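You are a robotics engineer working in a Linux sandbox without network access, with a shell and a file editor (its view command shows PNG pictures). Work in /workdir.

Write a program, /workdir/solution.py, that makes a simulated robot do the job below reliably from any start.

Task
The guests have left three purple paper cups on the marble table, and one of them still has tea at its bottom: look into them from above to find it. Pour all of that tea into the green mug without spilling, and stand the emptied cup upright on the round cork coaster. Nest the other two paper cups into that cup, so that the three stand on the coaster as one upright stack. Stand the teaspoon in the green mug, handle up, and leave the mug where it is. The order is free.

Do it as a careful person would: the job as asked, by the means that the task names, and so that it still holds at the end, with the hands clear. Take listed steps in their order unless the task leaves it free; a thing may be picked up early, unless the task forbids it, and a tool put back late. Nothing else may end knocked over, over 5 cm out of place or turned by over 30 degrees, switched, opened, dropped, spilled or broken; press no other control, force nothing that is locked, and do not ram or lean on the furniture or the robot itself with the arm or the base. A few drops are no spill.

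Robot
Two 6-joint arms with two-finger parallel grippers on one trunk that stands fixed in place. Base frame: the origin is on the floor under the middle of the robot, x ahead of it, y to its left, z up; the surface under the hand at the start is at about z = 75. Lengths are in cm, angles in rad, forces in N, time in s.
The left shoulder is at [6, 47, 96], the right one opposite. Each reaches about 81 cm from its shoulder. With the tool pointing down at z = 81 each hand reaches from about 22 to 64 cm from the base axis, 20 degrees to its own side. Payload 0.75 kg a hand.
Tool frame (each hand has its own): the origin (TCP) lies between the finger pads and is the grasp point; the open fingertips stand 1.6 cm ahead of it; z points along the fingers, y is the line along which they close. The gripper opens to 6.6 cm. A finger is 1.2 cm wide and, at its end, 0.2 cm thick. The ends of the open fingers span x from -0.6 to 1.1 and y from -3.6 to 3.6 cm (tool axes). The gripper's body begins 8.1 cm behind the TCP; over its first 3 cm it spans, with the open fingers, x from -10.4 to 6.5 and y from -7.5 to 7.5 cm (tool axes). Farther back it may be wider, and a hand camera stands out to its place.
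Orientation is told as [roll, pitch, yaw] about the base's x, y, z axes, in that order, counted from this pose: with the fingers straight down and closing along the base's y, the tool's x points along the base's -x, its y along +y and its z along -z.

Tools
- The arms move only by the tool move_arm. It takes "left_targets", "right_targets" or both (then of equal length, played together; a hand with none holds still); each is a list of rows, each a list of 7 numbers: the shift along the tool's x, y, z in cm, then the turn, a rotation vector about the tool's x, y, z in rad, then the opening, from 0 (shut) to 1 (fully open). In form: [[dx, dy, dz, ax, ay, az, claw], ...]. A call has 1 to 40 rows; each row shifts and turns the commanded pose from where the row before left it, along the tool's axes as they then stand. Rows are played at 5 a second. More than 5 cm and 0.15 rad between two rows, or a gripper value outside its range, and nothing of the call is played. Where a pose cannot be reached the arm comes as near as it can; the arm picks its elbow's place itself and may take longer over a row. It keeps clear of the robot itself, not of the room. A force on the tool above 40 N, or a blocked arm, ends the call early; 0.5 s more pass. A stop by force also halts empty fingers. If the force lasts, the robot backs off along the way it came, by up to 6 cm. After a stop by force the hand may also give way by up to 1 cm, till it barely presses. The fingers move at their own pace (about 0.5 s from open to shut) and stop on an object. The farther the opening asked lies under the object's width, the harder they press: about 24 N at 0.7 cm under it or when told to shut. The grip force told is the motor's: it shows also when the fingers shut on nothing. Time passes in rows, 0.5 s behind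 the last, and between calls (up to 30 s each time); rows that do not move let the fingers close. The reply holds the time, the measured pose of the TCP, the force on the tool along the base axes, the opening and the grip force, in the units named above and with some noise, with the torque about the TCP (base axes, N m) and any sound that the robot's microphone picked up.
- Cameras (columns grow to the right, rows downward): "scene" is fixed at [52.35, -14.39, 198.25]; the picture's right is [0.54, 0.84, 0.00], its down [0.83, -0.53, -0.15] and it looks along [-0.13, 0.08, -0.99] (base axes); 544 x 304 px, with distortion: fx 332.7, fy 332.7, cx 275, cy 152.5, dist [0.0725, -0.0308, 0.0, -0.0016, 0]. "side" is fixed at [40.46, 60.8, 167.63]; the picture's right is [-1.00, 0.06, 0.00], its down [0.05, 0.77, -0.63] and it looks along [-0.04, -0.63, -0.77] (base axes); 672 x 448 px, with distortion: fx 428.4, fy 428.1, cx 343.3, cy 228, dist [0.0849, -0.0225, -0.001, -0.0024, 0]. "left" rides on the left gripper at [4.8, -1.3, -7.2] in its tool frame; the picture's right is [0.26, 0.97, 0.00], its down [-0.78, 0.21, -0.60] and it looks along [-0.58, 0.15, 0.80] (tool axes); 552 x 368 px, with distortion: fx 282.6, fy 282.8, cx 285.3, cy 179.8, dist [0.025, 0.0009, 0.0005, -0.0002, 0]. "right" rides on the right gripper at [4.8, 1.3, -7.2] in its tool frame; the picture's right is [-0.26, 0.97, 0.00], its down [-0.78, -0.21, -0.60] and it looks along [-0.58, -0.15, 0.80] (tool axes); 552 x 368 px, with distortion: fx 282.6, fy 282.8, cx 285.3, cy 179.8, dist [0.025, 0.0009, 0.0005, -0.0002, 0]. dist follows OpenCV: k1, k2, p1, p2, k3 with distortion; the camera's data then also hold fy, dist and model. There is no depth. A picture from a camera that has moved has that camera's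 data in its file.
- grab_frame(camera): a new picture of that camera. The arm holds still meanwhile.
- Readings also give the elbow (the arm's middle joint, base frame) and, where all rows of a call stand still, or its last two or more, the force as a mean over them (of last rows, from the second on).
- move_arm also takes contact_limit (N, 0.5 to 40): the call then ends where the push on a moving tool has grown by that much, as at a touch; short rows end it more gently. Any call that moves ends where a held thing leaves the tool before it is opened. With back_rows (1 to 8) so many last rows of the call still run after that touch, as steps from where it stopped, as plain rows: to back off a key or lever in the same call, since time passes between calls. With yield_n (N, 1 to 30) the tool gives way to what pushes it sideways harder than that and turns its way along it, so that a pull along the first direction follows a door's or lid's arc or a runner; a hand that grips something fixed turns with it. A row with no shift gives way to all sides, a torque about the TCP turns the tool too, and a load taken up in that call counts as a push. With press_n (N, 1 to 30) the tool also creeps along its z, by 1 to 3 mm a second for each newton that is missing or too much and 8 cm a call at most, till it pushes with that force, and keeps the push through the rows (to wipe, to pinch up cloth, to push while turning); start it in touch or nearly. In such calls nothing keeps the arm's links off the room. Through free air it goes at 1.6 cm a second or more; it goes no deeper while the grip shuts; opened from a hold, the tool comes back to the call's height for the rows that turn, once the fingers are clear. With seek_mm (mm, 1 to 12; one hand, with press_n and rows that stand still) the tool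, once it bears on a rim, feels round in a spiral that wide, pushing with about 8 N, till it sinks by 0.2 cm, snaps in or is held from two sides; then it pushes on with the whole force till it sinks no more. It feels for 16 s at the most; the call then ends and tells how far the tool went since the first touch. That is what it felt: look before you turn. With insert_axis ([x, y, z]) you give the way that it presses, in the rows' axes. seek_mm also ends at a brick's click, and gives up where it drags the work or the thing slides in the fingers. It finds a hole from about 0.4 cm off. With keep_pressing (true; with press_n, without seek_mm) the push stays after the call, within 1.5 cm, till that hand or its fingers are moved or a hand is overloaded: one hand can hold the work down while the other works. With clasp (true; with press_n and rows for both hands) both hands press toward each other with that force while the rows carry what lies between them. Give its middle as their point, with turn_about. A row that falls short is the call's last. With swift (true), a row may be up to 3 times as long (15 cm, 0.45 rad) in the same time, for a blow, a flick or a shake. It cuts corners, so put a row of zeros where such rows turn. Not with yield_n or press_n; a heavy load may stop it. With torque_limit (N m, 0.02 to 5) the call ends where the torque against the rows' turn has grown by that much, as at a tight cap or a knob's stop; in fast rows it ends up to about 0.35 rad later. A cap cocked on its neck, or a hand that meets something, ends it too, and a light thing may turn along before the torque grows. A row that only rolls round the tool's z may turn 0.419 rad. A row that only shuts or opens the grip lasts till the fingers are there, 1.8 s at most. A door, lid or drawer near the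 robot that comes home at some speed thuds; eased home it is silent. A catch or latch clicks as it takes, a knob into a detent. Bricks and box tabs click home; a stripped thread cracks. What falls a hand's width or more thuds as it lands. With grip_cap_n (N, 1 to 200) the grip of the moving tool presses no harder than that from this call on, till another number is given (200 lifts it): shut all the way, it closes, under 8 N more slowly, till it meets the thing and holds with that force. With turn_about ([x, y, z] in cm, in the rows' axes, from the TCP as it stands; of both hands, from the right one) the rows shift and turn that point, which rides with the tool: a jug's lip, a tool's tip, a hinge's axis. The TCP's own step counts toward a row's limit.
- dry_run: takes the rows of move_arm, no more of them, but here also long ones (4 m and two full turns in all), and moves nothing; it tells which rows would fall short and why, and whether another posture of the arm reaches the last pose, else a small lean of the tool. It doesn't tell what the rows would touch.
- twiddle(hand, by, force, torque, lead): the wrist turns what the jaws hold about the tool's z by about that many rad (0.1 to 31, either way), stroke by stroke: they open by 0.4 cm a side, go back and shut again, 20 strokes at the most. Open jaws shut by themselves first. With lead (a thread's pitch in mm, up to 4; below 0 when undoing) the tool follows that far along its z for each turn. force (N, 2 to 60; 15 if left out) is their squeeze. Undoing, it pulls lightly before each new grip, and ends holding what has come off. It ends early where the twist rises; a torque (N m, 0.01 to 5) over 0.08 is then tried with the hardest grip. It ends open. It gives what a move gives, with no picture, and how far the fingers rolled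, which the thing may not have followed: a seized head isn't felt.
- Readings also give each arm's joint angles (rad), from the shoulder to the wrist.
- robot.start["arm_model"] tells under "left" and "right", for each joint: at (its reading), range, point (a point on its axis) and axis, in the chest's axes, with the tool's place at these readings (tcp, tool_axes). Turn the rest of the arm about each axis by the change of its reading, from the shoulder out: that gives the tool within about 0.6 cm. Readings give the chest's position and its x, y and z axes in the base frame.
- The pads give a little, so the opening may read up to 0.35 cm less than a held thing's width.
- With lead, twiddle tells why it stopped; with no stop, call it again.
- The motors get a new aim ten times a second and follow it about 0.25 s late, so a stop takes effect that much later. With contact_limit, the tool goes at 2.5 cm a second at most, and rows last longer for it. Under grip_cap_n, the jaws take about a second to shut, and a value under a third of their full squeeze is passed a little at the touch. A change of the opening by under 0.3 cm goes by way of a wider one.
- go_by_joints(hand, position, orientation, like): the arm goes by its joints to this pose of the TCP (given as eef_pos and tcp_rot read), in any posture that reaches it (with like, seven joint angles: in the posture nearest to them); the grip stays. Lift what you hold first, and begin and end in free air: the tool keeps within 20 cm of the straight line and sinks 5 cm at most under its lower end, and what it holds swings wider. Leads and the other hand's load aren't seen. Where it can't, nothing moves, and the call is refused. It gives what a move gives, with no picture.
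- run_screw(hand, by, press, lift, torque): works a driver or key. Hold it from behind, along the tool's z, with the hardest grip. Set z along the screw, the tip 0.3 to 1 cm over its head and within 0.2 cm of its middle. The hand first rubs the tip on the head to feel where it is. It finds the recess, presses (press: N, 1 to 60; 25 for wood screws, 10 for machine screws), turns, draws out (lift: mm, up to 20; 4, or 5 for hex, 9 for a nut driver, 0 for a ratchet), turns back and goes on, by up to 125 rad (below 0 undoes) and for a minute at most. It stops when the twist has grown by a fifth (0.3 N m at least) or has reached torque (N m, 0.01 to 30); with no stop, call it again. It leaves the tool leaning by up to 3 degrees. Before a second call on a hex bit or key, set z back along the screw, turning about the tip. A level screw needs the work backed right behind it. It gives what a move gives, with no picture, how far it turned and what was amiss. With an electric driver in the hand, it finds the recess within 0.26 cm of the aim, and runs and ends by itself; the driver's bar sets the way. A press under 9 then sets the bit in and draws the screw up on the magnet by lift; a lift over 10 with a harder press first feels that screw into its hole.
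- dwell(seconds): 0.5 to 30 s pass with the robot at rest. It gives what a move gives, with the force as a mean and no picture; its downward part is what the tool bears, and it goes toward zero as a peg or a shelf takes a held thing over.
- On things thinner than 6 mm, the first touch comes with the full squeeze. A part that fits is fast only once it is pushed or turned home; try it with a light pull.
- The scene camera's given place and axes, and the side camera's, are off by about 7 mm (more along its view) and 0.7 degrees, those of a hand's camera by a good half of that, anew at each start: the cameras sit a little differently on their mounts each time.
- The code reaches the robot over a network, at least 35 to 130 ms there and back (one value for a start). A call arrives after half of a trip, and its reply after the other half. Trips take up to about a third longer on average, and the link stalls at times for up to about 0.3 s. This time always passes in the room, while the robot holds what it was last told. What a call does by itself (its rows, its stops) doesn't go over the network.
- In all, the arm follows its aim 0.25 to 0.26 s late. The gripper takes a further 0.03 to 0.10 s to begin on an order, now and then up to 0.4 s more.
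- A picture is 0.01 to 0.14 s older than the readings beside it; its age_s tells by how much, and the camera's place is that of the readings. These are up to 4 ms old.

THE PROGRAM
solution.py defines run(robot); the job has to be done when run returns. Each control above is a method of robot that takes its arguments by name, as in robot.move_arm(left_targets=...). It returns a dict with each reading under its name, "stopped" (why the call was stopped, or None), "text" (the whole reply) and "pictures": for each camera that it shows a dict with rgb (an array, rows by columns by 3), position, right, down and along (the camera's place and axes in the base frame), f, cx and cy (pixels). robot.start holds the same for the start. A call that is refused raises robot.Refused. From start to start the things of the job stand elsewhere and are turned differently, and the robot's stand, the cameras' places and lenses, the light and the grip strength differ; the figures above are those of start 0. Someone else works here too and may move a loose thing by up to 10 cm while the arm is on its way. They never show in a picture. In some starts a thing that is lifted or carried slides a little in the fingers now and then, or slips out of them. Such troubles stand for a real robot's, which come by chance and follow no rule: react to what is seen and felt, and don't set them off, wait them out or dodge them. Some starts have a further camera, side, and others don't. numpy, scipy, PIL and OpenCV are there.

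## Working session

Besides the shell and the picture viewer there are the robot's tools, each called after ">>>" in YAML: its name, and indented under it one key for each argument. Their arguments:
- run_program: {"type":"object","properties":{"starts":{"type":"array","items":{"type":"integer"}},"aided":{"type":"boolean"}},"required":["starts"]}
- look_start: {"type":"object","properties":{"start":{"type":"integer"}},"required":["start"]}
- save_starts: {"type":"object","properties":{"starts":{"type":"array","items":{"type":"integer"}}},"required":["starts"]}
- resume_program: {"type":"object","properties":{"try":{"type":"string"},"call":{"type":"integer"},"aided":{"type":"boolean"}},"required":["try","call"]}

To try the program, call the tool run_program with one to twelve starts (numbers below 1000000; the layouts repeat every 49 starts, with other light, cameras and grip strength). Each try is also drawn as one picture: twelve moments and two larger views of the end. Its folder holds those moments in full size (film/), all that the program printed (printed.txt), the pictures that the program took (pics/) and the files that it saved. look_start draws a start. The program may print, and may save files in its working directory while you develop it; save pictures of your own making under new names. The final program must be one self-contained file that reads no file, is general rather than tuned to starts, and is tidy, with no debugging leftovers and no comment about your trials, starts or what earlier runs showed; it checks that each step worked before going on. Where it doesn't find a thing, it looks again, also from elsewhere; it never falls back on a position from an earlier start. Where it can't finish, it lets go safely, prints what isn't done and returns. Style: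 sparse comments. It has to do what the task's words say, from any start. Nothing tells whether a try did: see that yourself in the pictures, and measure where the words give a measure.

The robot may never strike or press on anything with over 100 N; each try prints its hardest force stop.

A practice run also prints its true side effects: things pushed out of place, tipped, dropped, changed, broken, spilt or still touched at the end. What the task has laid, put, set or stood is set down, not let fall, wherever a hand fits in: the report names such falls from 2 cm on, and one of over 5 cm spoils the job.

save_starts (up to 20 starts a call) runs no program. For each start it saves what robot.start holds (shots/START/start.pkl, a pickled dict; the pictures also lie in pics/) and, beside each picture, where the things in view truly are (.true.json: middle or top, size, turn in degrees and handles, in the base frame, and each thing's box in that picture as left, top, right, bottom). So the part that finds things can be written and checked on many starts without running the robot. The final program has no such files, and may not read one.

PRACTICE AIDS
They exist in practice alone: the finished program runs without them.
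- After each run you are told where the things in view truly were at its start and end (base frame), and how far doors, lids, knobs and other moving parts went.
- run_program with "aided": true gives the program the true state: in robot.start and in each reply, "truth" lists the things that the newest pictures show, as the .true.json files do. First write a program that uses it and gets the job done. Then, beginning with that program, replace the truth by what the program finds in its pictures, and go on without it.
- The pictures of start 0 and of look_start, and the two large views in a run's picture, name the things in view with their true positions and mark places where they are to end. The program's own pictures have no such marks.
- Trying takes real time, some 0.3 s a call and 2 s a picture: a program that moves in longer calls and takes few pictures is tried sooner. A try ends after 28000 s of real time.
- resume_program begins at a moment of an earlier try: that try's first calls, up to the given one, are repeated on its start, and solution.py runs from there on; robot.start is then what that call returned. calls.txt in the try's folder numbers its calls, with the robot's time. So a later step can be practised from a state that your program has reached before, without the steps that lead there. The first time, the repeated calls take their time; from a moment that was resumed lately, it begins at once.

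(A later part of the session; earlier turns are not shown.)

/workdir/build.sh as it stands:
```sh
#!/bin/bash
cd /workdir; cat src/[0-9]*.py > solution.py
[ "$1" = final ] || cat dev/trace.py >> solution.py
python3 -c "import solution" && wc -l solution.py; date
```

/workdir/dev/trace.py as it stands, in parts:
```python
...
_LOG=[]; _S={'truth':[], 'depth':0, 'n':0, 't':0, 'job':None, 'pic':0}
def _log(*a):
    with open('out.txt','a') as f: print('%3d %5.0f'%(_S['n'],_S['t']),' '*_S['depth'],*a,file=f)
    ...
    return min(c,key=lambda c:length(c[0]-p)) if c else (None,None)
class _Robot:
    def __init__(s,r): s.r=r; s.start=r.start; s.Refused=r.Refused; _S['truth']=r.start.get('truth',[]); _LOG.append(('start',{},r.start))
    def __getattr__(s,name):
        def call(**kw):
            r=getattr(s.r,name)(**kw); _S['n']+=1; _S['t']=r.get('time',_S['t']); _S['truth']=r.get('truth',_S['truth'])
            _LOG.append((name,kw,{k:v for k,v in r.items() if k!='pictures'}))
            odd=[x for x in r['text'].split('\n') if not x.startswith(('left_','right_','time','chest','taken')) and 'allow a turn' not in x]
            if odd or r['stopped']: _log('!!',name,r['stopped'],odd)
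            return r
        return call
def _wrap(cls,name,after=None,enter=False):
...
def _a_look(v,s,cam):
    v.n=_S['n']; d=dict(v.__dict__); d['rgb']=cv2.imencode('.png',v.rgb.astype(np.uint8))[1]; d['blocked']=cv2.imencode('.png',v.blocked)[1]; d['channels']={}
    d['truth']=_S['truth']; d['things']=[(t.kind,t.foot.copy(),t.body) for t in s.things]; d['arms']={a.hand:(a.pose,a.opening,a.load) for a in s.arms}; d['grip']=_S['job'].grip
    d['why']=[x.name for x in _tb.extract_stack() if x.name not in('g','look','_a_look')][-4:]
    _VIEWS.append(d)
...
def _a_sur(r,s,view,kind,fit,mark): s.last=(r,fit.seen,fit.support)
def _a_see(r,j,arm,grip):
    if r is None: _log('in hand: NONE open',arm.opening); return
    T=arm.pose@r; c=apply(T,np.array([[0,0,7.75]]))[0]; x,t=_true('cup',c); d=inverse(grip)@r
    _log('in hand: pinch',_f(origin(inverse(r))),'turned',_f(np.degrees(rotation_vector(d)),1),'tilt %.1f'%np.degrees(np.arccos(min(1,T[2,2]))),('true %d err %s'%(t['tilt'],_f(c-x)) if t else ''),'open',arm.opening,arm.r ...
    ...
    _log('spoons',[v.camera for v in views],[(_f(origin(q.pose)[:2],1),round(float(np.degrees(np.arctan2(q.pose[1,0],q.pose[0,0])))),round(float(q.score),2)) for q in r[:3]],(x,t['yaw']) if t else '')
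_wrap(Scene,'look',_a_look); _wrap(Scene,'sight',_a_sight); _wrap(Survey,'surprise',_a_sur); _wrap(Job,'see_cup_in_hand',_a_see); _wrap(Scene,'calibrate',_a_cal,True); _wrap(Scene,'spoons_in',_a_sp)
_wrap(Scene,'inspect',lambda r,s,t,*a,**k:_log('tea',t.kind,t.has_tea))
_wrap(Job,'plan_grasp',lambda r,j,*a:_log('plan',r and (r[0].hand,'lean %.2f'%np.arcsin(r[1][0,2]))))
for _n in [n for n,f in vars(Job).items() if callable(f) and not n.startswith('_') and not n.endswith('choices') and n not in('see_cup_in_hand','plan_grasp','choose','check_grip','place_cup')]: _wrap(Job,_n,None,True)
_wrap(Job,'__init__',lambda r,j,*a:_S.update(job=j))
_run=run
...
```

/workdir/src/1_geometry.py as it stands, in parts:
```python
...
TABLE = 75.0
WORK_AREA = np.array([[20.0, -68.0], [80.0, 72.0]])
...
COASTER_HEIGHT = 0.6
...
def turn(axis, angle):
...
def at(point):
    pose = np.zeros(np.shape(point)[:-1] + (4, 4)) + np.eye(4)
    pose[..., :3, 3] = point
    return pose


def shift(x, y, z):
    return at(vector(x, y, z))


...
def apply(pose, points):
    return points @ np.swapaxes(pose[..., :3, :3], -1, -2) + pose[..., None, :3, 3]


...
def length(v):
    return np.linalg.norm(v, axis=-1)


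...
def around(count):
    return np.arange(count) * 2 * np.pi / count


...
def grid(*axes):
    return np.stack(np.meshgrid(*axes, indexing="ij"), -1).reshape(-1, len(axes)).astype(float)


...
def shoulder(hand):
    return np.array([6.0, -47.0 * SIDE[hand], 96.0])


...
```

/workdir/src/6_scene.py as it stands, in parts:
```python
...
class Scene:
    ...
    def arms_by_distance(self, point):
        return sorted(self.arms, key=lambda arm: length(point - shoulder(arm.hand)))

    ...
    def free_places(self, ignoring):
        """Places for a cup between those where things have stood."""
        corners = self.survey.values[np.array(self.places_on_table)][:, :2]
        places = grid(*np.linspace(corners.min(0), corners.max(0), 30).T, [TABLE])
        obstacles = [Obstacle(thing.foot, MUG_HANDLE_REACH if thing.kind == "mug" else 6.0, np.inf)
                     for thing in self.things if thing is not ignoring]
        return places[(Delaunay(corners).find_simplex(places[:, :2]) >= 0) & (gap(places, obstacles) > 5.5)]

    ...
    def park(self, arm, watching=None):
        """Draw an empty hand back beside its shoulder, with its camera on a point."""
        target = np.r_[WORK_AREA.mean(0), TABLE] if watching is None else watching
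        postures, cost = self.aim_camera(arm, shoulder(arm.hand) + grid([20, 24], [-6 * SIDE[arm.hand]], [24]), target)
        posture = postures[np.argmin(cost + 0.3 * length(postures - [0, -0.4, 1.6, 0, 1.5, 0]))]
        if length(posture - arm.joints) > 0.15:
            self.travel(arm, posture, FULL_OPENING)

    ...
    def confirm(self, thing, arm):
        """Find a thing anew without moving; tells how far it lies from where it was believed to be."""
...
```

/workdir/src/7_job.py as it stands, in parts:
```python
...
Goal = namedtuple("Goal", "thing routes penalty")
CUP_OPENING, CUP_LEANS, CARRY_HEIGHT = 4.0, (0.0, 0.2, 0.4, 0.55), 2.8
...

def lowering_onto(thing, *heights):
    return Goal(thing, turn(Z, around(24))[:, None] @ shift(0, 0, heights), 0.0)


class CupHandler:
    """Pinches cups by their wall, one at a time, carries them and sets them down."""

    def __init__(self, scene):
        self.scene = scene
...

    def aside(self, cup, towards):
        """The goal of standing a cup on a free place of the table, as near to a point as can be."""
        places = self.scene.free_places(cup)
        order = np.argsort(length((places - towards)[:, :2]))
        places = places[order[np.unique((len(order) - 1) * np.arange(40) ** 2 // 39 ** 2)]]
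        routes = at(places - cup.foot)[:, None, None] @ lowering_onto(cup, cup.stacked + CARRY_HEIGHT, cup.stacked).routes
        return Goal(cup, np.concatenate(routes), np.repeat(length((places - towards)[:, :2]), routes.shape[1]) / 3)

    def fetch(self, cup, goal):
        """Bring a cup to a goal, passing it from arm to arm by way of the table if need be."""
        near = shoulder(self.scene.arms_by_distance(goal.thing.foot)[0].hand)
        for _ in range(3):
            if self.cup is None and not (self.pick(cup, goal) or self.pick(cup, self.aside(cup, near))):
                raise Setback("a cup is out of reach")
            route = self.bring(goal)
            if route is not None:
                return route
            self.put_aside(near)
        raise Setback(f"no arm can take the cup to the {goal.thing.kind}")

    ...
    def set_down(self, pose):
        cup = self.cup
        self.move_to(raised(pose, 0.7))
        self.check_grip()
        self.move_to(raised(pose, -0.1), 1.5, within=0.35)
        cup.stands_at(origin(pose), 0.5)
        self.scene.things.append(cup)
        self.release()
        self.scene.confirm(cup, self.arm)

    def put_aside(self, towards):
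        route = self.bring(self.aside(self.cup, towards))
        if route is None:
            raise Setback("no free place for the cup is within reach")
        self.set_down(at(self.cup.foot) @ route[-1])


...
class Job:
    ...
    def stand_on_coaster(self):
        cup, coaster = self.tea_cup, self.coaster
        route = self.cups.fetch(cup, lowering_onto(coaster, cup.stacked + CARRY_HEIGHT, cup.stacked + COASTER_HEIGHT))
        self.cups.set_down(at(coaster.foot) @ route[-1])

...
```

```bash
cd /workdir && python3 - <<'EOF'
s=open('src/7_job.py').read()
a=s.index('    def aside('); b=s.index('    def fetch(')
s=s[:a]+'''    def aside(self, cup, arm):
        """The goal of standing a cup on a free place of the table, where an arm reaches it with ease."""
        places = self.scene.free_places(cup)
        stretch = np.maximum(length((places - shoulder(arm.hand))[:, :2]) - 55, 0)
        routes = standing_on(cup, cup.stacked).routes
        return Goal(cup, (at(places - cup.foot)[:, None, None] @ routes).reshape(-1, *routes.shape[1:]),
                    np.repeat(stretch / 3, len(routes)))

'''+s[b:]
s=s.replace('''def lowering_onto(thing, *heights):
    return Goal(thing, turn(Z, around(24))[:, None] @ shift(0, 0, heights), 0.0)
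''','''def lowering_onto(thing, *heights):
    return Goal(thing, turn(Z, around(24))[:, None] @ shift(0, 0, heights), 0.0)


def standing_on(thing, height):
    """The middle step is where the hand rises to after letting go."""
    return lowering_onto(thing, height + CARRY_HEIGHT, height + 5.5, height)
''').replace("lowering_onto(coaster, cup.stacked + CARRY_HEIGHT, cup.stacked + COASTER_HEIGHT)","standing_on(coaster, cup.stacked + COASTER_HEIGHT)")
s=s.replace("near = shoulder(self.scene.arms_by_distance(goal.thing.foot)[0].hand)","taker = self.scene.arms_by_distance(goal.thing.foot)[0]").replace("aside(cup, near)","aside(cup, taker)").replace("put_aside(near)","put_aside(taker)").replace("towards)","taker)")
s=s.replace('''        self.scene.confirm(cup, self.arm)

    def put''','''        self.scene.confirm(cup, self.arm)
        self.scene.park(self.arm)

    def put''')
open('src/7_job.py','w').write(s)
s=open('src/6_scene.py').read()
s=s.replace("grid(*np.linspace(corners.min(0), corners.max(0), 30).T, [TABLE])","grid(*(np.arange(*limits, 2.0) for limits in WORK_AREA.T), [TABLE])")
open('src/6_scene.py','w').write(s)
EOF
python3 dev/fake.py $(seq 0 19) $(seq 200 219) > /tmp/f1.txt 2>&1 & python3 dev/fake.py $(seq 100 119) $(seq 300 319) > /tmp/f2.txt 2>&1; wait; head -20 /tmp/f1.txt; cat /tmp/f1.txt /tmp/f2.txt | grep -v ' ok '
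```

```text
0 ok mu:r0 co:l0 cu:l0 cu:l2 sim 289 calls 96 cpu 4 [39.8 -1.3] [ 40. -20.]
1 ok mu:l0 cu:l0 cu:l0 sim 283 calls 85 cpu 4 [38.3 18.8] [43. -1.]
2 ok mu:l0 cu:l0 cu:l0 sim 290 calls 87 cpu 5 [31.3 15.8] [35.  3.]
3 ok mu:l0 cu:l0 cu:l0 sim 268 calls 85 cpu 5 [32.7 16.2] [37.  1.]
4 ok mu:l0 cu:l0 cu:l0 sim 286 calls 86 cpu 7 [37.  17.7] [36. -2.]
5 ok mu:l0 cu:l0 cu:l0 sim 299 calls 87 cpu 5 [36.1  7.9] [ 25. -10.]
6 ok mu:r4 co:l0 cu:l0 cu:l0 sim 306 calls 96 cpu 4 [39.9  9.8] [43. -9.]
7 ok mu:r0 co:l0 cu:l0 cu:l0 sim 301 calls 97 cpu 5 [40.9 -5. ] [ 31. -25.]
8 ok mu:l2 cu:l0 cu:l2 sim 265 calls 84 cpu 5 [42.3 22.5] [49. -2.]
9 ok mu:- cu:l2 mu:r2 co:l0 cu:l0 cu:l4 sim 321 calls 107 cpu 7 [46.4 11.2] [ 46. -15.]
10 ok mu:r2 co:l0 cu:l2 cu:l0 sim 294 calls 96 cpu 7 [44.8  2.2] [ 37. -19.]
11 ok mu:l2 cu:l0 cu:l0 sim 273 calls 85 cpu 6 [29.9 14. ] [46. -2.]
12 ok mu:l0 cu:l0 cu:l0 sim 294 calls 86 cpu 5 [42.  22.8] [49.  7.]
13 ok mu:r4 co:l0 cu:l4 cu:l0 sim 292 calls 96 cpu 4 [43.4  7.5] [47. -9.]
14 ok mu:r0 co:l0 cu:l0 cu:l0 sim 339 calls 101 cpu 5 [31.   4.4] [ 25. -15.]
15 ok mu:l0 cu:l0 cu:l0 sim 280 calls 86 cpu 6 [40.4 13.9] [ 31. -11.]
16 ok mu:l0 cu:l0 cu:l4 sim 287 calls 85 cpu 6 [40.3 20.1] [43.  8.]
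17 ok mu:l2 cu:l0 cu:l0 sim 290 calls 85 cpu 5 [37.9 20.6] [38. -6.]
18 ok mu:r4 co:l0 cu:l0 cu:l0 sim 317 calls 97 cpu 5 [32.6 12.2] [ 38. -14.]
19 ok mu:r5 co:l0 cu:l0 cu:l0 sim 298 calls 97 cpu 6 [50.2  3.1] [ 43. -20.]
114 no free place for the cup is within reach stand_on_coaster fetch put_aside mu:r2 sim 127 calls 35 cpu 7 [34.28478537  9.46118514] [ 28. -12.]
118 no way to take the spoon to the mug stand_spoon mu:r5 cu:l0 cu:l0 sim 246 calls 71 cpu 4 [37.35072525 13.56479608] [ 44. -13.]
315 no way to take the spoon to the mug stand_spoon mu:- cu:l2 mu:r0 co:l0 cu:l2 cu:l0 sim 286 calls 93 cpu 7 [45.6099323  13.30705552] [ 37. -17.]
318 no way to take the spoon to the mug stand_spoon mu:r2 co:l0 cu:l0 cu:l0 sim 263 calls 82 cpu 4 [38.32062956  4.41494466] [ 42. -19.]
```

```bash
cd /workdir && python3 - <<'EOF'
s=open('dev/trace.py').read()
s=s.replace("d['grip']=_S['job'].grip","d['grip']=_S['job'].cups.grip")
s=s.replace("def _a_see(r,j,arm,grip):\n","def _a_see(r,j):\n    arm,grip=j.arm,j.grip\n").replace("_wrap(Job,'see_cup_in_hand',_a_see)","_wrap(CupHandler,'see_cup',_a_see)")
s=s.replace("_wrap(Job,'plan_grasp'","_wrap(CupHandler,'plan_grasp'")
s=s.replace("_wrap(Job,'__init__'","for _n in ('pick','bring','release','set_down','put_aside'): _wrap(CupHandler,_n,None,True)\n_wrap(Job,'__init__'")
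s=s.replace("            _LOG.append((name,kw,","            _watch()\n            _LOG.append((name,kw,")
s=s.replace("class _Robot:","""def _watch():
    now=[(t['name'],np.array(t['centre']),t['tilt']) for t in _S['truth'] if 'centre' in t]; old=_S.get('old'); _S['old']=now; j=_S['job']
    if not old or len(old)!=len(now) or not j: return
    for (n,c,t),(m,d,u) in zip(now,old):
        held=[apply(a.pose,a.load).mean(0) for a in j.scene.arms if a.load is not None]
        if n==m and length(c-d)>0.75 and not any(length(h-d)<4 for h in held): _log('** MOVED',n,d,'->',c,'tilt',t)
class _Robot:""")
open('dev/trace.py','w').write(s)
EOF
./build.sh
```

```text
1481 solution.py
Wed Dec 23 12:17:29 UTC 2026
```

>>> run_program:
  starts: [2,3,4,5,7,8,9,10,11,12,13,14]
  aided: true

```text
start 2: the program ran to its end; ended at 290 s after 150 calls; force stops 0; side effects: none; picture: runs/008_start2/film.png
truly, at the start (base frame, cm): used paper cup middle [31.3, 15.8, 82.7], turned -20.0 degrees; mug middle [36.0, 1.5, 79.7], turned -47.0 degrees; coaster top [34.1, 30.7, 75.6], turned 99.0 degrees; used paper cup middle [55.1, 31.1, 82.7], turned -1.0 degrees; used paper cup middle [42.2, 45.7, 82.7], turned 126.0 degrees; cup far top [55.1, 31.1, 75.9], turned -1.0 degrees; teaspoon middle [29.8, -45.3, 75.7], turned -100.0 degrees; mug green top [34.8, 2.8, 75.7], turned -47.0 degrees; coaster middle [34.1, 30.7, 75.3], turned 99.0 degrees
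truly, at the end (base frame, cm): used paper cup middle [34.7, 31.5, 83.3], turned 20.0 degrees; mug middle [36.0, 1.5, 79.7], turned -47.0 degrees; used paper cup middle [34.7, 31.5, 84.7], turned 110.0 degrees; used paper cup middle [34.7, 31.5, 86.1], turned -14.0 degrees; teaspoon middle [29.8, -45.3, 75.7], turned -100.0 degrees; mug green top [34.8, 2.8, 75.7], turned -47.0 degrees; coaster middle [34.1, 30.7, 75.3], turned 99.0 degrees
CRASH e 1391, in run
    job.stand_spoon()
    ~~~~~~~~~~~~~~~^^
  File "solution.py", line 1431, in g
    try: r=f(*a,**k)
           ~^^^^^^^^
  File "solution.py", line 1349, in stand_spoon
    raise Setback("no way to take the spoon to the mug")
<run_path>.Setback: no way to take the spoon to the mug

start 3: the program ran to its end; ended at 284 s after 162 calls; force stops 1, the hardest at 40 N; side effects: none; picture: runs/008_start3/film.png
truly, at the start (base frame, cm): used paper cup middle [32.7, 16.2, 82.7], turned -97.0 degrees; mug middle [35.6, 1.6, 79.7], turned 169.0 degrees; coaster top [44.6, 36.7, 75.6], turned -110.0 degrees; used paper cup middle [59.7, 28.1, 82.7], turned 101.0 degrees; cup near top [32.7, 16.2, 75.9], turned -97.0 degrees; used paper cup middle [40.4, 50.9, 82.7], turned 69.0 degrees; cup far top [59.7, 28.1, 75.9], turned 101.0 degrees; teaspoon middle [39.4, -40.9, 75.7], turned -45.0 degrees; mug green top [37.4, 1.3, 75.7], turned 169.0 degrees; coaster middle [44.6, 36.7, 75.3], turned -110.0 degrees
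truly, at the end (base frame, cm): used paper cup middle [44.4, 36.0, 83.3], turned -68.0 degrees; mug middle [35.6, 1.6, 79.7], turned 169.0 degrees; coaster top [44.6, 36.7, 75.6], turned -110.0 degrees; used paper cup middle [44.4, 36.0, 84.7], turned 40.0 degrees; cup near top [44.4, 36.0, 76.5], turned -68.0 degrees; used paper cup middle [44.4, 36.0, 86.4], turned 99.0 degrees; cup right top [44.4, 36.0, 77.8], turned 40.0 degrees; teaspoon middle [39.4, -40.9, 75.7], turned -45.0 degrees; mug green top [37.4, 1.3, 75.7], turned 169.0 degrees; coaster middle [44.6, 36.7, 75.3], turned -110.0 degrees
CRASH back(f"the {self.hand} arm stopped early: {self.readings['stopped'] or 'it fell short'}")
<run_path>.Setback: the right arm stopped early: stopped in row 3 (right hand): the force on the tool passed its limit at 40 N (the readings are from after the stop); the commanded pose is now the measured one

start 4: the program ran to its end; ended at 281 s after 152 calls; force stops 0; side effects: none; picture: runs/008_start4/film.png
truly, at the start (base frame, cm): used paper cup middle [37.0, 17.7, 82.7], turned 59.0 degrees; mug middle [36.6, -3.2, 79.7], turned -58.0 degrees; coaster top [32.2, 33.4, 75.6], turned -30.0 degrees; used paper cup middle [58.3, 25.0, 82.7], turned 144.0 degrees; used paper cup middle [38.7, 48.6, 82.7], turned -48.0 degrees; cup far top [58.3, 25.0, 75.9], turned 144.0 degrees; teaspoon middle [40.3, -32.6, 75.7], turned 121.0 degrees; mug green top [35.6, -1.7, 75.7], turned -58.0 degrees; coaster middle [32.2, 33.4, 75.3], turned -30.0 degrees
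truly, at the end (base frame, cm): used paper cup middle [31.0, 33.7, 83.3], turned 85.0 degrees; mug middle [36.6, -3.2, 79.7], turned -58.0 degrees; used paper cup middle [31.0, 33.7, 85.2], turned -85.0 degrees; used paper cup middle [31.0, 33.7, 87.0], turned 158.0 degrees; teaspoon middle [40.3, -32.6, 75.7], turned 121.0 degrees; mug green top [35.6, -1.7, 75.7], turned -58.0 degrees; coaster middle [32.2, 33.4, 75.3], turned -30.0 degrees
CRASH e 1391, in run
    job.stand_spoon()
    ~~~~~~~~~~~~~~~^^
  File "solution.py", line 1431, in g
    try: r=f(*a,**k)
           ~^^^^^^^^
  File "solution.py", line 1349, in stand_spoon
    raise Setback("no way to take the spoon to the mug")
<run_path>.Setback: no way to take the spoon to the mug

start 5: the program crashed; ended at 303 s after 157 calls; force stops 0; side effects: none; picture: runs/008_start5/film.png
truly, at the start (base frame, cm): used paper cup middle [36.1, 7.9, 82.7], turned 20.0 degrees; mug middle [25.3, -11.6, 79.7], turned -85.0 degrees; coaster top [28.4, 25.0, 75.6], turned 25.0 degrees; used paper cup middle [61.7, 21.6, 82.7], turned 37.0 degrees; used paper cup middle [41.3, 40.2, 82.7], turned 104.0 degrees; cup far top [61.7, 21.6, 75.9], turned 37.0 degrees; teaspoon middle [44.8, -47.5, 75.7], turned -74.0 degrees; mug green top [25.1, -9.8, 75.7], turned -85.0 degrees; coaster middle [28.4, 25.0, 75.3], turned 25.0 degrees
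truly, at the end (base frame, cm): used paper cup middle [28.8, 25.0, 83.3], turned 37.0 degrees; mug middle [25.3, -11.6, 79.7], turned -85.0 degrees; coaster top [28.4, 25.0, 75.6], turned 25.0 degrees; used paper cup middle [28.8, 25.0, 84.7], turned 73.0 degrees; cup near top [28.8, 25.0, 76.5], turned 37.0 degrees; used paper cup middle [28.8, 25.0, 86.2], turned 4.0 degrees; cup right top [28.8, 25.0, 77.8], turned 73.0 degrees; teaspoon middle [44.8, -47.5, 75.7], turned -74.0 degrees; mug green top [25.1, -9.8, 75.7], turned -85.0 degrees; carrying loop middle [51.9, -64.1, 44.4]; coaster middle [28.4, 25.0, 75.3], turned 25.0 degrees
CRASH y", line 1420, in call
    _watch()
    ~~~~~~^^
  File "solution.py", line 1410, in _watch
    now=[(t['name'],np.array(t['centre']),t['tilt']) for t in _S['truth'] if 'centre' in t]; old=_S.get('old'); _S['old']=now; j=_S['job']
                                          ~^^^^^^^^
KeyError: 'tilt'

Traceback (most recent call last):
  File "solution.py", line 1480, in run
    _log('END real %.0f cpu %.0f'%(_tm.time()-t,_tm.process_time()-c),[(t['name'][-5:],t['centre'],t['tilt'],t['foot_top_z']) for t in _S['truth'] if 'centre' in t])
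                                                                                                   ~^^^^^^^^
KeyError: 'tilt'

start 7: the program ran to its end; ended at 71 s after 35 calls; force stops 0; side effects: none; picture: runs/008_start7/film.png
truly, at the start (base frame, cm): used paper cup middle [40.9, -5.0, 82.7], turned 65.0 degrees; mug middle [29.2, -25.9, 79.7], turned -139.0 degrees; coaster top [30.4, 15.8, 75.6], turned 31.0 degrees; used paper cup middle [54.0, 11.2, 82.7], turned 115.0 degrees; used paper cup middle [49.4, 30.0, 82.7], turned 5.0 degrees; cup far top [54.0, 11.2, 75.9], turned 115.0 degrees; teaspoon middle [35.3, -54.6, 75.7], turned -48.0 degrees; mug green top [30.6, -24.7, 75.7], turned -139.0 degrees; coaster middle [30.4, 15.8, 75.3], turned 31.0 degrees
truly, at the end (base frame, cm): used paper cup middle [40.9, -5.0, 82.7], turned 65.0 degrees; mug middle [29.2, -25.9, 79.7], turned -139.0 degrees; coaster top [30.4, 15.8, 75.6], turned 31.0 degrees; used paper cup middle [54.0, 11.2, 82.7], turned 115.0 degrees; cup near top [40.9, -5.0, 75.9], turned 65.0 degrees; used paper cup middle [49.4, 30.0, 82.7], turned 5.0 degrees; cup far top [54.0, 11.2, 75.9], turned 115.0 degrees; teaspoon middle [35.3, -54.6, 75.7], turned -48.0 degrees; mug green top [30.6, -24.7, 75.7], turned -139.0 degrees
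CRASH  File "solution.py", line 1385, in run
    job.survey()
    ~~~~~~~~~~^^
  File "solution.py", line 1431, in g
    try: r=f(*a,**k)
           ~^^^^^^^^
  File "solution.py", line 1292, in survey
    raise Setback(f"{len(with_tea)} cups seem to hold tea")
<run_path>.Setback: 0 cups seem to hold tea

start 8: the program ran to its end; ended at 275 s after 160 calls; force stops 0; side effects: none; picture: runs/008_start8/film.png
truly, at the start (base frame, cm): used paper cup middle [42.3, 22.5, 82.7], turned -69.0 degrees; mug middle [49.6, -4.1, 79.7], turned -81.0 degrees; coaster top [51.6, 39.3, 75.6], turned -97.0 degrees; used paper cup middle [66.3, 28.1, 82.7], turned 149.0 degrees; cup near top [42.3, 22.5, 75.9], turned -69.0 degrees; used paper cup middle [54.7, 52.8, 82.7], turned 125.0 degrees; cup far top [66.3, 28.1, 75.9], turned 149.0 degrees; teaspoon middle [55.1, -42.2, 75.7], turned -52.0 degrees; mug green top [49.3, -2.3, 75.7], turned -81.0 degrees; coaster middle [51.6, 39.3, 75.3], turned -97.0 degrees
truly, at the end (base frame, cm): used paper cup middle [51.7, 39.7, 83.3], turned -37.0 degrees; mug middle [49.6, -4.1, 79.7], turned -81.0 degrees; used paper cup middle [51.7, 39.7, 84.8], turned 109.0 degrees; used paper cup middle [51.7, 39.7, 86.1], turned 163.0 degrees; cup right top [51.7, 39.7, 78.0], turned 109.0 degrees; teaspoon middle [55.1, -42.2, 75.7], turned -52.0 degrees; mug green top [49.3, -2.3, 75.7], turned -81.0 degrees
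CRASH e 1391, in run
    job.stand_spoon()
    ~~~~~~~~~~~~~~~^^
  File "solution.py", line 1431, in g
    try: r=f(*a,**k)
           ~^^^^^^^^
  File "solution.py", line 1349, in stand_spoon
    raise Setback("no way to take the spoon to the mug")
<run_path>.Setback: no way to take the spoon to the mug

start 9: the program ran to its end; ended at 398 s after 232 calls; force stops 0; side effects: none; picture: runs/008_start9/film.png
truly, at the start (base frame, cm): used paper cup middle [46.4, 11.2, 82.7], turned 134.0 degrees; mug middle [47.8, -15.7, 79.7], turned -33.0 degrees; coaster top [41.5, 26.9, 75.6], turned 53.0 degrees; used paper cup middle [66.4, 23.6, 82.7], turned -57.0 degrees; used paper cup middle [51.0, 48.1, 82.7], turned 167.0 degrees; cup far top [66.4, 23.6, 75.9], turned -57.0 degrees; teaspoon middle [40.8, -33.5, 75.7], turned -85.0 degrees; mug green top [46.3, -14.7, 75.7], turned -33.0 degrees; coaster middle [41.5, 26.9, 75.3], turned 53.0 degrees
truly, at the end (base frame, cm): used paper cup middle [41.5, 27.4, 83.3], turned 136.0 degrees; mug middle [47.8, -15.7, 79.7], turned -33.0 degrees; coaster top [41.5, 26.9, 75.6], turned 53.0 degrees; used paper cup middle [41.5, 27.4, 84.9], turned 133.0 degrees; cup near top [41.5, 27.4, 76.5], turned 136.0 degrees; used paper cup middle [41.5, 27.4, 86.7], turned -60.0 degrees; cup right top [41.5, 27.4, 78.1], turned 133.0 degrees; teaspoon middle [45.3, -12.4, 82.3], turned -66.0 degrees; mug green top [46.3, -14.7, 75.7], turned -33.0 degrees

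start 10: the program crashed; ended at 336 s after 190 calls; force stops 0; side effects: none; picture: runs/008_start10/film.png
truly, at the start (base frame, cm): used paper cup middle [44.8, 2.2, 82.7], turned -62.0 degrees; mug middle [38.5, -19.3, 79.7], turned -22.0 degrees; coaster top [45.8, 20.7, 75.6], turned -173.0 degrees; used paper cup middle [63.6, 22.2, 82.7], turned -85.0 degrees; used paper cup middle [47.4, 41.3, 82.7], turned 17.0 degrees; cup far top [63.6, 22.2, 75.9], turned -85.0 degrees; teaspoon middle [43.0, -46.1, 75.7], turned 128.0 degrees; mug green top [36.8, -18.6, 75.7], turned -22.0 degrees; coaster middle [45.8, 20.7, 75.3], turned -173.0 degrees
truly, at the end (base frame, cm): used paper cup middle [45.4, 20.7, 83.3], turned -33.0 degrees; mug middle [38.5, -19.3, 79.7], turned -22.0 degrees; coaster top [45.9, 20.7, 75.6], turned -173.0 degrees; used paper cup middle [45.4, 20.7, 84.7], turned -87.0 degrees; cup near top [45.4, 20.7, 76.5], turned -33.0 degrees; used paper cup middle [45.4, 20.7, 86.0], turned -15.0 degrees; cup far top [45.4, 20.7, 77.8], turned -87.0 degrees; teaspoon middle [43.0, -46.1, 75.7], turned 128.0 degrees; mug green top [36.8, -18.6, 75.7], turned -22.0 degrees; carrying loop middle [61.9, -64.1, 44.4]; carrying loop middle [61.8, -66.4, 44.5]
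CRASH y", line 1420, in call
    _watch()
    ~~~~~~^^
  File "solution.py", line 1410, in _watch
    now=[(t['name'],np.array(t['centre']),t['tilt']) for t in _S['truth'] if 'centre' in t]; old=_S.get('old'); _S['old']=now; j=_S['job']
                                          ~^^^^^^^^
KeyError: 'tilt'

Traceback (most recent call last):
  File "solution.py", line 1480, in run
    _log('END real %.0f cpu %.0f'%(_tm.time()-t,_tm.process_time()-c),[(t['name'][-5:],t['centre'],t['tilt'],t['foot_top_z']) for t in _S['truth'] if 'centre' in t])
                                                                                                   ~^^^^^^^^
KeyError: 'tilt'

start 11: the program ran to its end; ended at 286 s after 153 calls; force stops 0; side effects: none; picture: runs/008_start11/film.png
truly, at the start (base frame, cm): used paper cup middle [29.9, 14.0, 82.7], turned 148.0 degrees; mug middle [45.2, -3.4, 79.7], turned -128.0 degrees; coaster top [34.8, 31.7, 75.6], turned 104.0 degrees; used paper cup middle [51.8, 26.8, 82.7], turned 46.0 degrees; used paper cup middle [43.6, 46.6, 82.7], turned 118.0 degrees; teaspoon middle [28.0, -39.1, 75.7], turned -71.0 degrees; mug green top [46.3, -2.0, 75.7], turned -128.0 degrees; coaster middle [34.8, 31.7, 75.3], turned 104.0 degrees
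truly, at the end (base frame, cm): used paper cup middle [35.0, 32.1, 83.3], turned -166.0 degrees; mug middle [45.2, -3.4, 79.7], turned -128.0 degrees; used paper cup middle [35.0, 32.1, 84.7], turned 105.0 degrees; used paper cup middle [35.0, 32.1, 86.0], turned 51.0 degrees; teaspoon middle [28.0, -39.1, 75.7], turned -71.0 degrees; mug green top [46.3, -2.0, 75.7], turned -128.0 degrees; coaster middle [34.9, 31.7, 75.3], turned 104.0 degrees
CRASH e 1391, in run
    job.stand_spoon()
    ~~~~~~~~~~~~~~~^^
  File "solution.py", line 1431, in g
    try: r=f(*a,**k)
           ~^^^^^^^^
  File "solution.py", line 1349, in stand_spoon
    raise Setback("no way to take the spoon to the mug")
<run_path>.Setback: no way to take the spoon to the mug

start 12: the program crashed; ended at 302 s after 166 calls; force stops 0; side effects: none; picture: runs/008_start12/film.png
truly, at the start (base frame, cm): used paper cup middle [42.0, 22.8, 82.7], turned -87.0 degrees; mug middle [50.1, 8.8, 79.7], turned 61.0 degrees; coaster top [43.1, 43.3, 75.6], turned -128.0 degrees; used paper cup middle [63.5, 38.8, 82.7], turned 28.0 degrees; used paper cup middle [48.0, 61.0, 82.7], turned -30.0 degrees; cup far top [63.5, 38.8, 75.9], turned 28.0 degrees; teaspoon middle [47.5, -43.8, 75.7], turned -4.0 degrees; mug green top [49.2, 7.2, 75.7], turned 61.0 degrees
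truly, at the end (base frame, cm): used paper cup middle [42.6, 43.0, 83.3], turned -62.0 degrees; mug middle [50.1, 8.8, 79.7], turned 61.0 degrees; used paper cup middle [42.6, 43.0, 84.7], turned -44.0 degrees; used paper cup middle [42.6, 43.0, 86.1], turned 29.0 degrees; cup right top [42.6, 43.0, 77.8], turned -44.0 degrees; teaspoon middle [47.5, -43.8, 75.7], turned -4.0 degrees; mug green top [49.2, 7.2, 75.7], turned 61.0 degrees; carrying loop middle [61.9, -59.1, 44.4]; carrying loop middle [61.8, -61.4, 44.5]; coaster middle [43.1, 43.3, 75.3], turned -128.0 degrees
CRASH y", line 1420, in call
    _watch()
    ~~~~~~^^
  File "solution.py", line 1410, in _watch
    now=[(t['name'],np.array(t['centre']),t['tilt']) for t in _S['truth'] if 'centre' in t]; old=_S.get('old'); _S['old']=now; j=_S['job']
                                          ~^^^^^^^^
KeyError: 'tilt'

Traceback (most recent call last):
  File "solution.py", line 1480, in run
    _log('END real %.0f cpu %.0f'%(_tm.time()-t,_tm.process_time()-c),[(t['name'][-5:],t['centre'],t['tilt'],t['foot_top_z']) for t in _S['truth'] if 'centre' in t])
                                                                                                   ~^^^^^^^^
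KeyError: 'tilt'

start 13: the program ran to its end; ended at 295 s after 168 calls; force stops 0; side effects: none; picture: runs/008_start13/film.png
truly, at the start (base frame, cm): used paper cup middle [43.4, 7.5, 82.7], turned 30.0 degrees; mug middle [48.8, -7.9, 79.7], turned 35.0 degrees; coaster top [45.4, 21.6, 75.6], turned -2.0 degrees; used paper cup middle [63.9, 18.2, 82.7], turned -7.0 degrees; used paper cup middle [48.4, 41.9, 82.7], turned 126.0 degrees; cup far top [63.9, 18.2, 75.9], turned -7.0 degrees; teaspoon middle [44.9, -46.1, 75.7], turned -79.0 degrees; mug green top [47.3, -8.9, 75.7], turned 35.0 degrees; coaster middle [45.4, 21.6, 75.3], turned -2.0 degrees
truly, at the end (base frame, cm): used paper cup middle [44.8, 21.9, 83.3], turned 41.0 degrees; mug middle [48.8, -7.9, 79.7], turned 35.0 degrees; coaster top [45.4, 21.6, 75.6], turned -2.0 degrees; used paper cup middle [44.8, 21.9, 84.7], turned -13.0 degrees; cup near top [44.8, 21.9, 76.5], turned 41.0 degrees; used paper cup middle [44.8, 21.9, 86.0], turned 94.0 degrees; cup far top [44.8, 21.9, 77.8], turned -13.0 degrees; teaspoon middle [44.9, -46.1, 75.7], turned -79.0 degrees; mug green top [47.3, -8.9, 75.7], turned 35.0 degrees
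CRASH e 1391, in run
    job.stand_spoon()
    ~~~~~~~~~~~~~~~^^
  File "solution.py", line 1431, in g
    try: r=f(*a,**k)
           ~^^^^^^^^
  File "solution.py", line 1349, in stand_spoon
    raise Setback("no way to take the spoon to the mug")
<run_path>.Setback: no way to take the spoon to the mug

start 14: the program ran to its end; ended at 333 s after 168 calls; force stops 0; side effects: none; picture: runs/008_start14/film.png
truly, at the start (base frame, cm): used paper cup middle [31.0, 4.4, 82.7], turned 121.0 degrees; mug middle [26.8, -14.1, 79.7], turned 23.0 degrees; coaster top [25.7, 22.8, 75.6], turned -1.0 degrees; used paper cup middle [54.4, 22.3, 82.7], turned -74.0 degrees; cup near top [31.0, 4.4, 75.9], turned 121.0 degrees; used paper cup middle [41.2, 29.9, 82.7], turned -1.0 degrees; cup far top [54.4, 22.3, 75.9], turned -74.0 degrees; teaspoon middle [30.9, -49.1, 75.7], turned -86.0 degrees; mug green top [25.2, -14.8, 75.7], turned 23.0 degrees; coaster middle [25.7, 22.8, 75.3], turned -1.0 degrees
truly, at the end (base frame, cm): used paper cup middle [25.4, 23.3, 83.3], turned 147.0 degrees; mug middle [26.8, -14.1, 79.7], turned 24.0 degrees; coaster top [25.7, 22.8, 75.6], turned -1.0 degrees; used paper cup middle [25.4, 23.3, 84.7], turned -15.0 degrees; cup near top [25.4, 23.3, 76.5], turned 147.0 degrees; used paper cup middle [25.4, 23.3, 86.0], turned -105.0 degrees; cup right top [25.4, 23.3, 77.8], turned -15.0 degrees; teaspoon middle [30.9, -49.1, 75.7], turned -86.0 degrees; mug green top [25.2, -14.8, 75.7], turned 24.0 degrees; coaster middle [25.7, 22.8, 75.3], turned -1.0 degrees
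CRASH e 1391, in run
    job.stand_spoon()
    ~~~~~~~~~~~~~~~^^
  File "solution.py", line 1431, in g
    try: r=f(*a,**k)
           ~^^^^^^^^
  File "solution.py", line 1349, in stand_spoon
    raise Setback("no way to take the spoon to the mug")
<run_path>.Setback: no way to take the spoon to the mug
```

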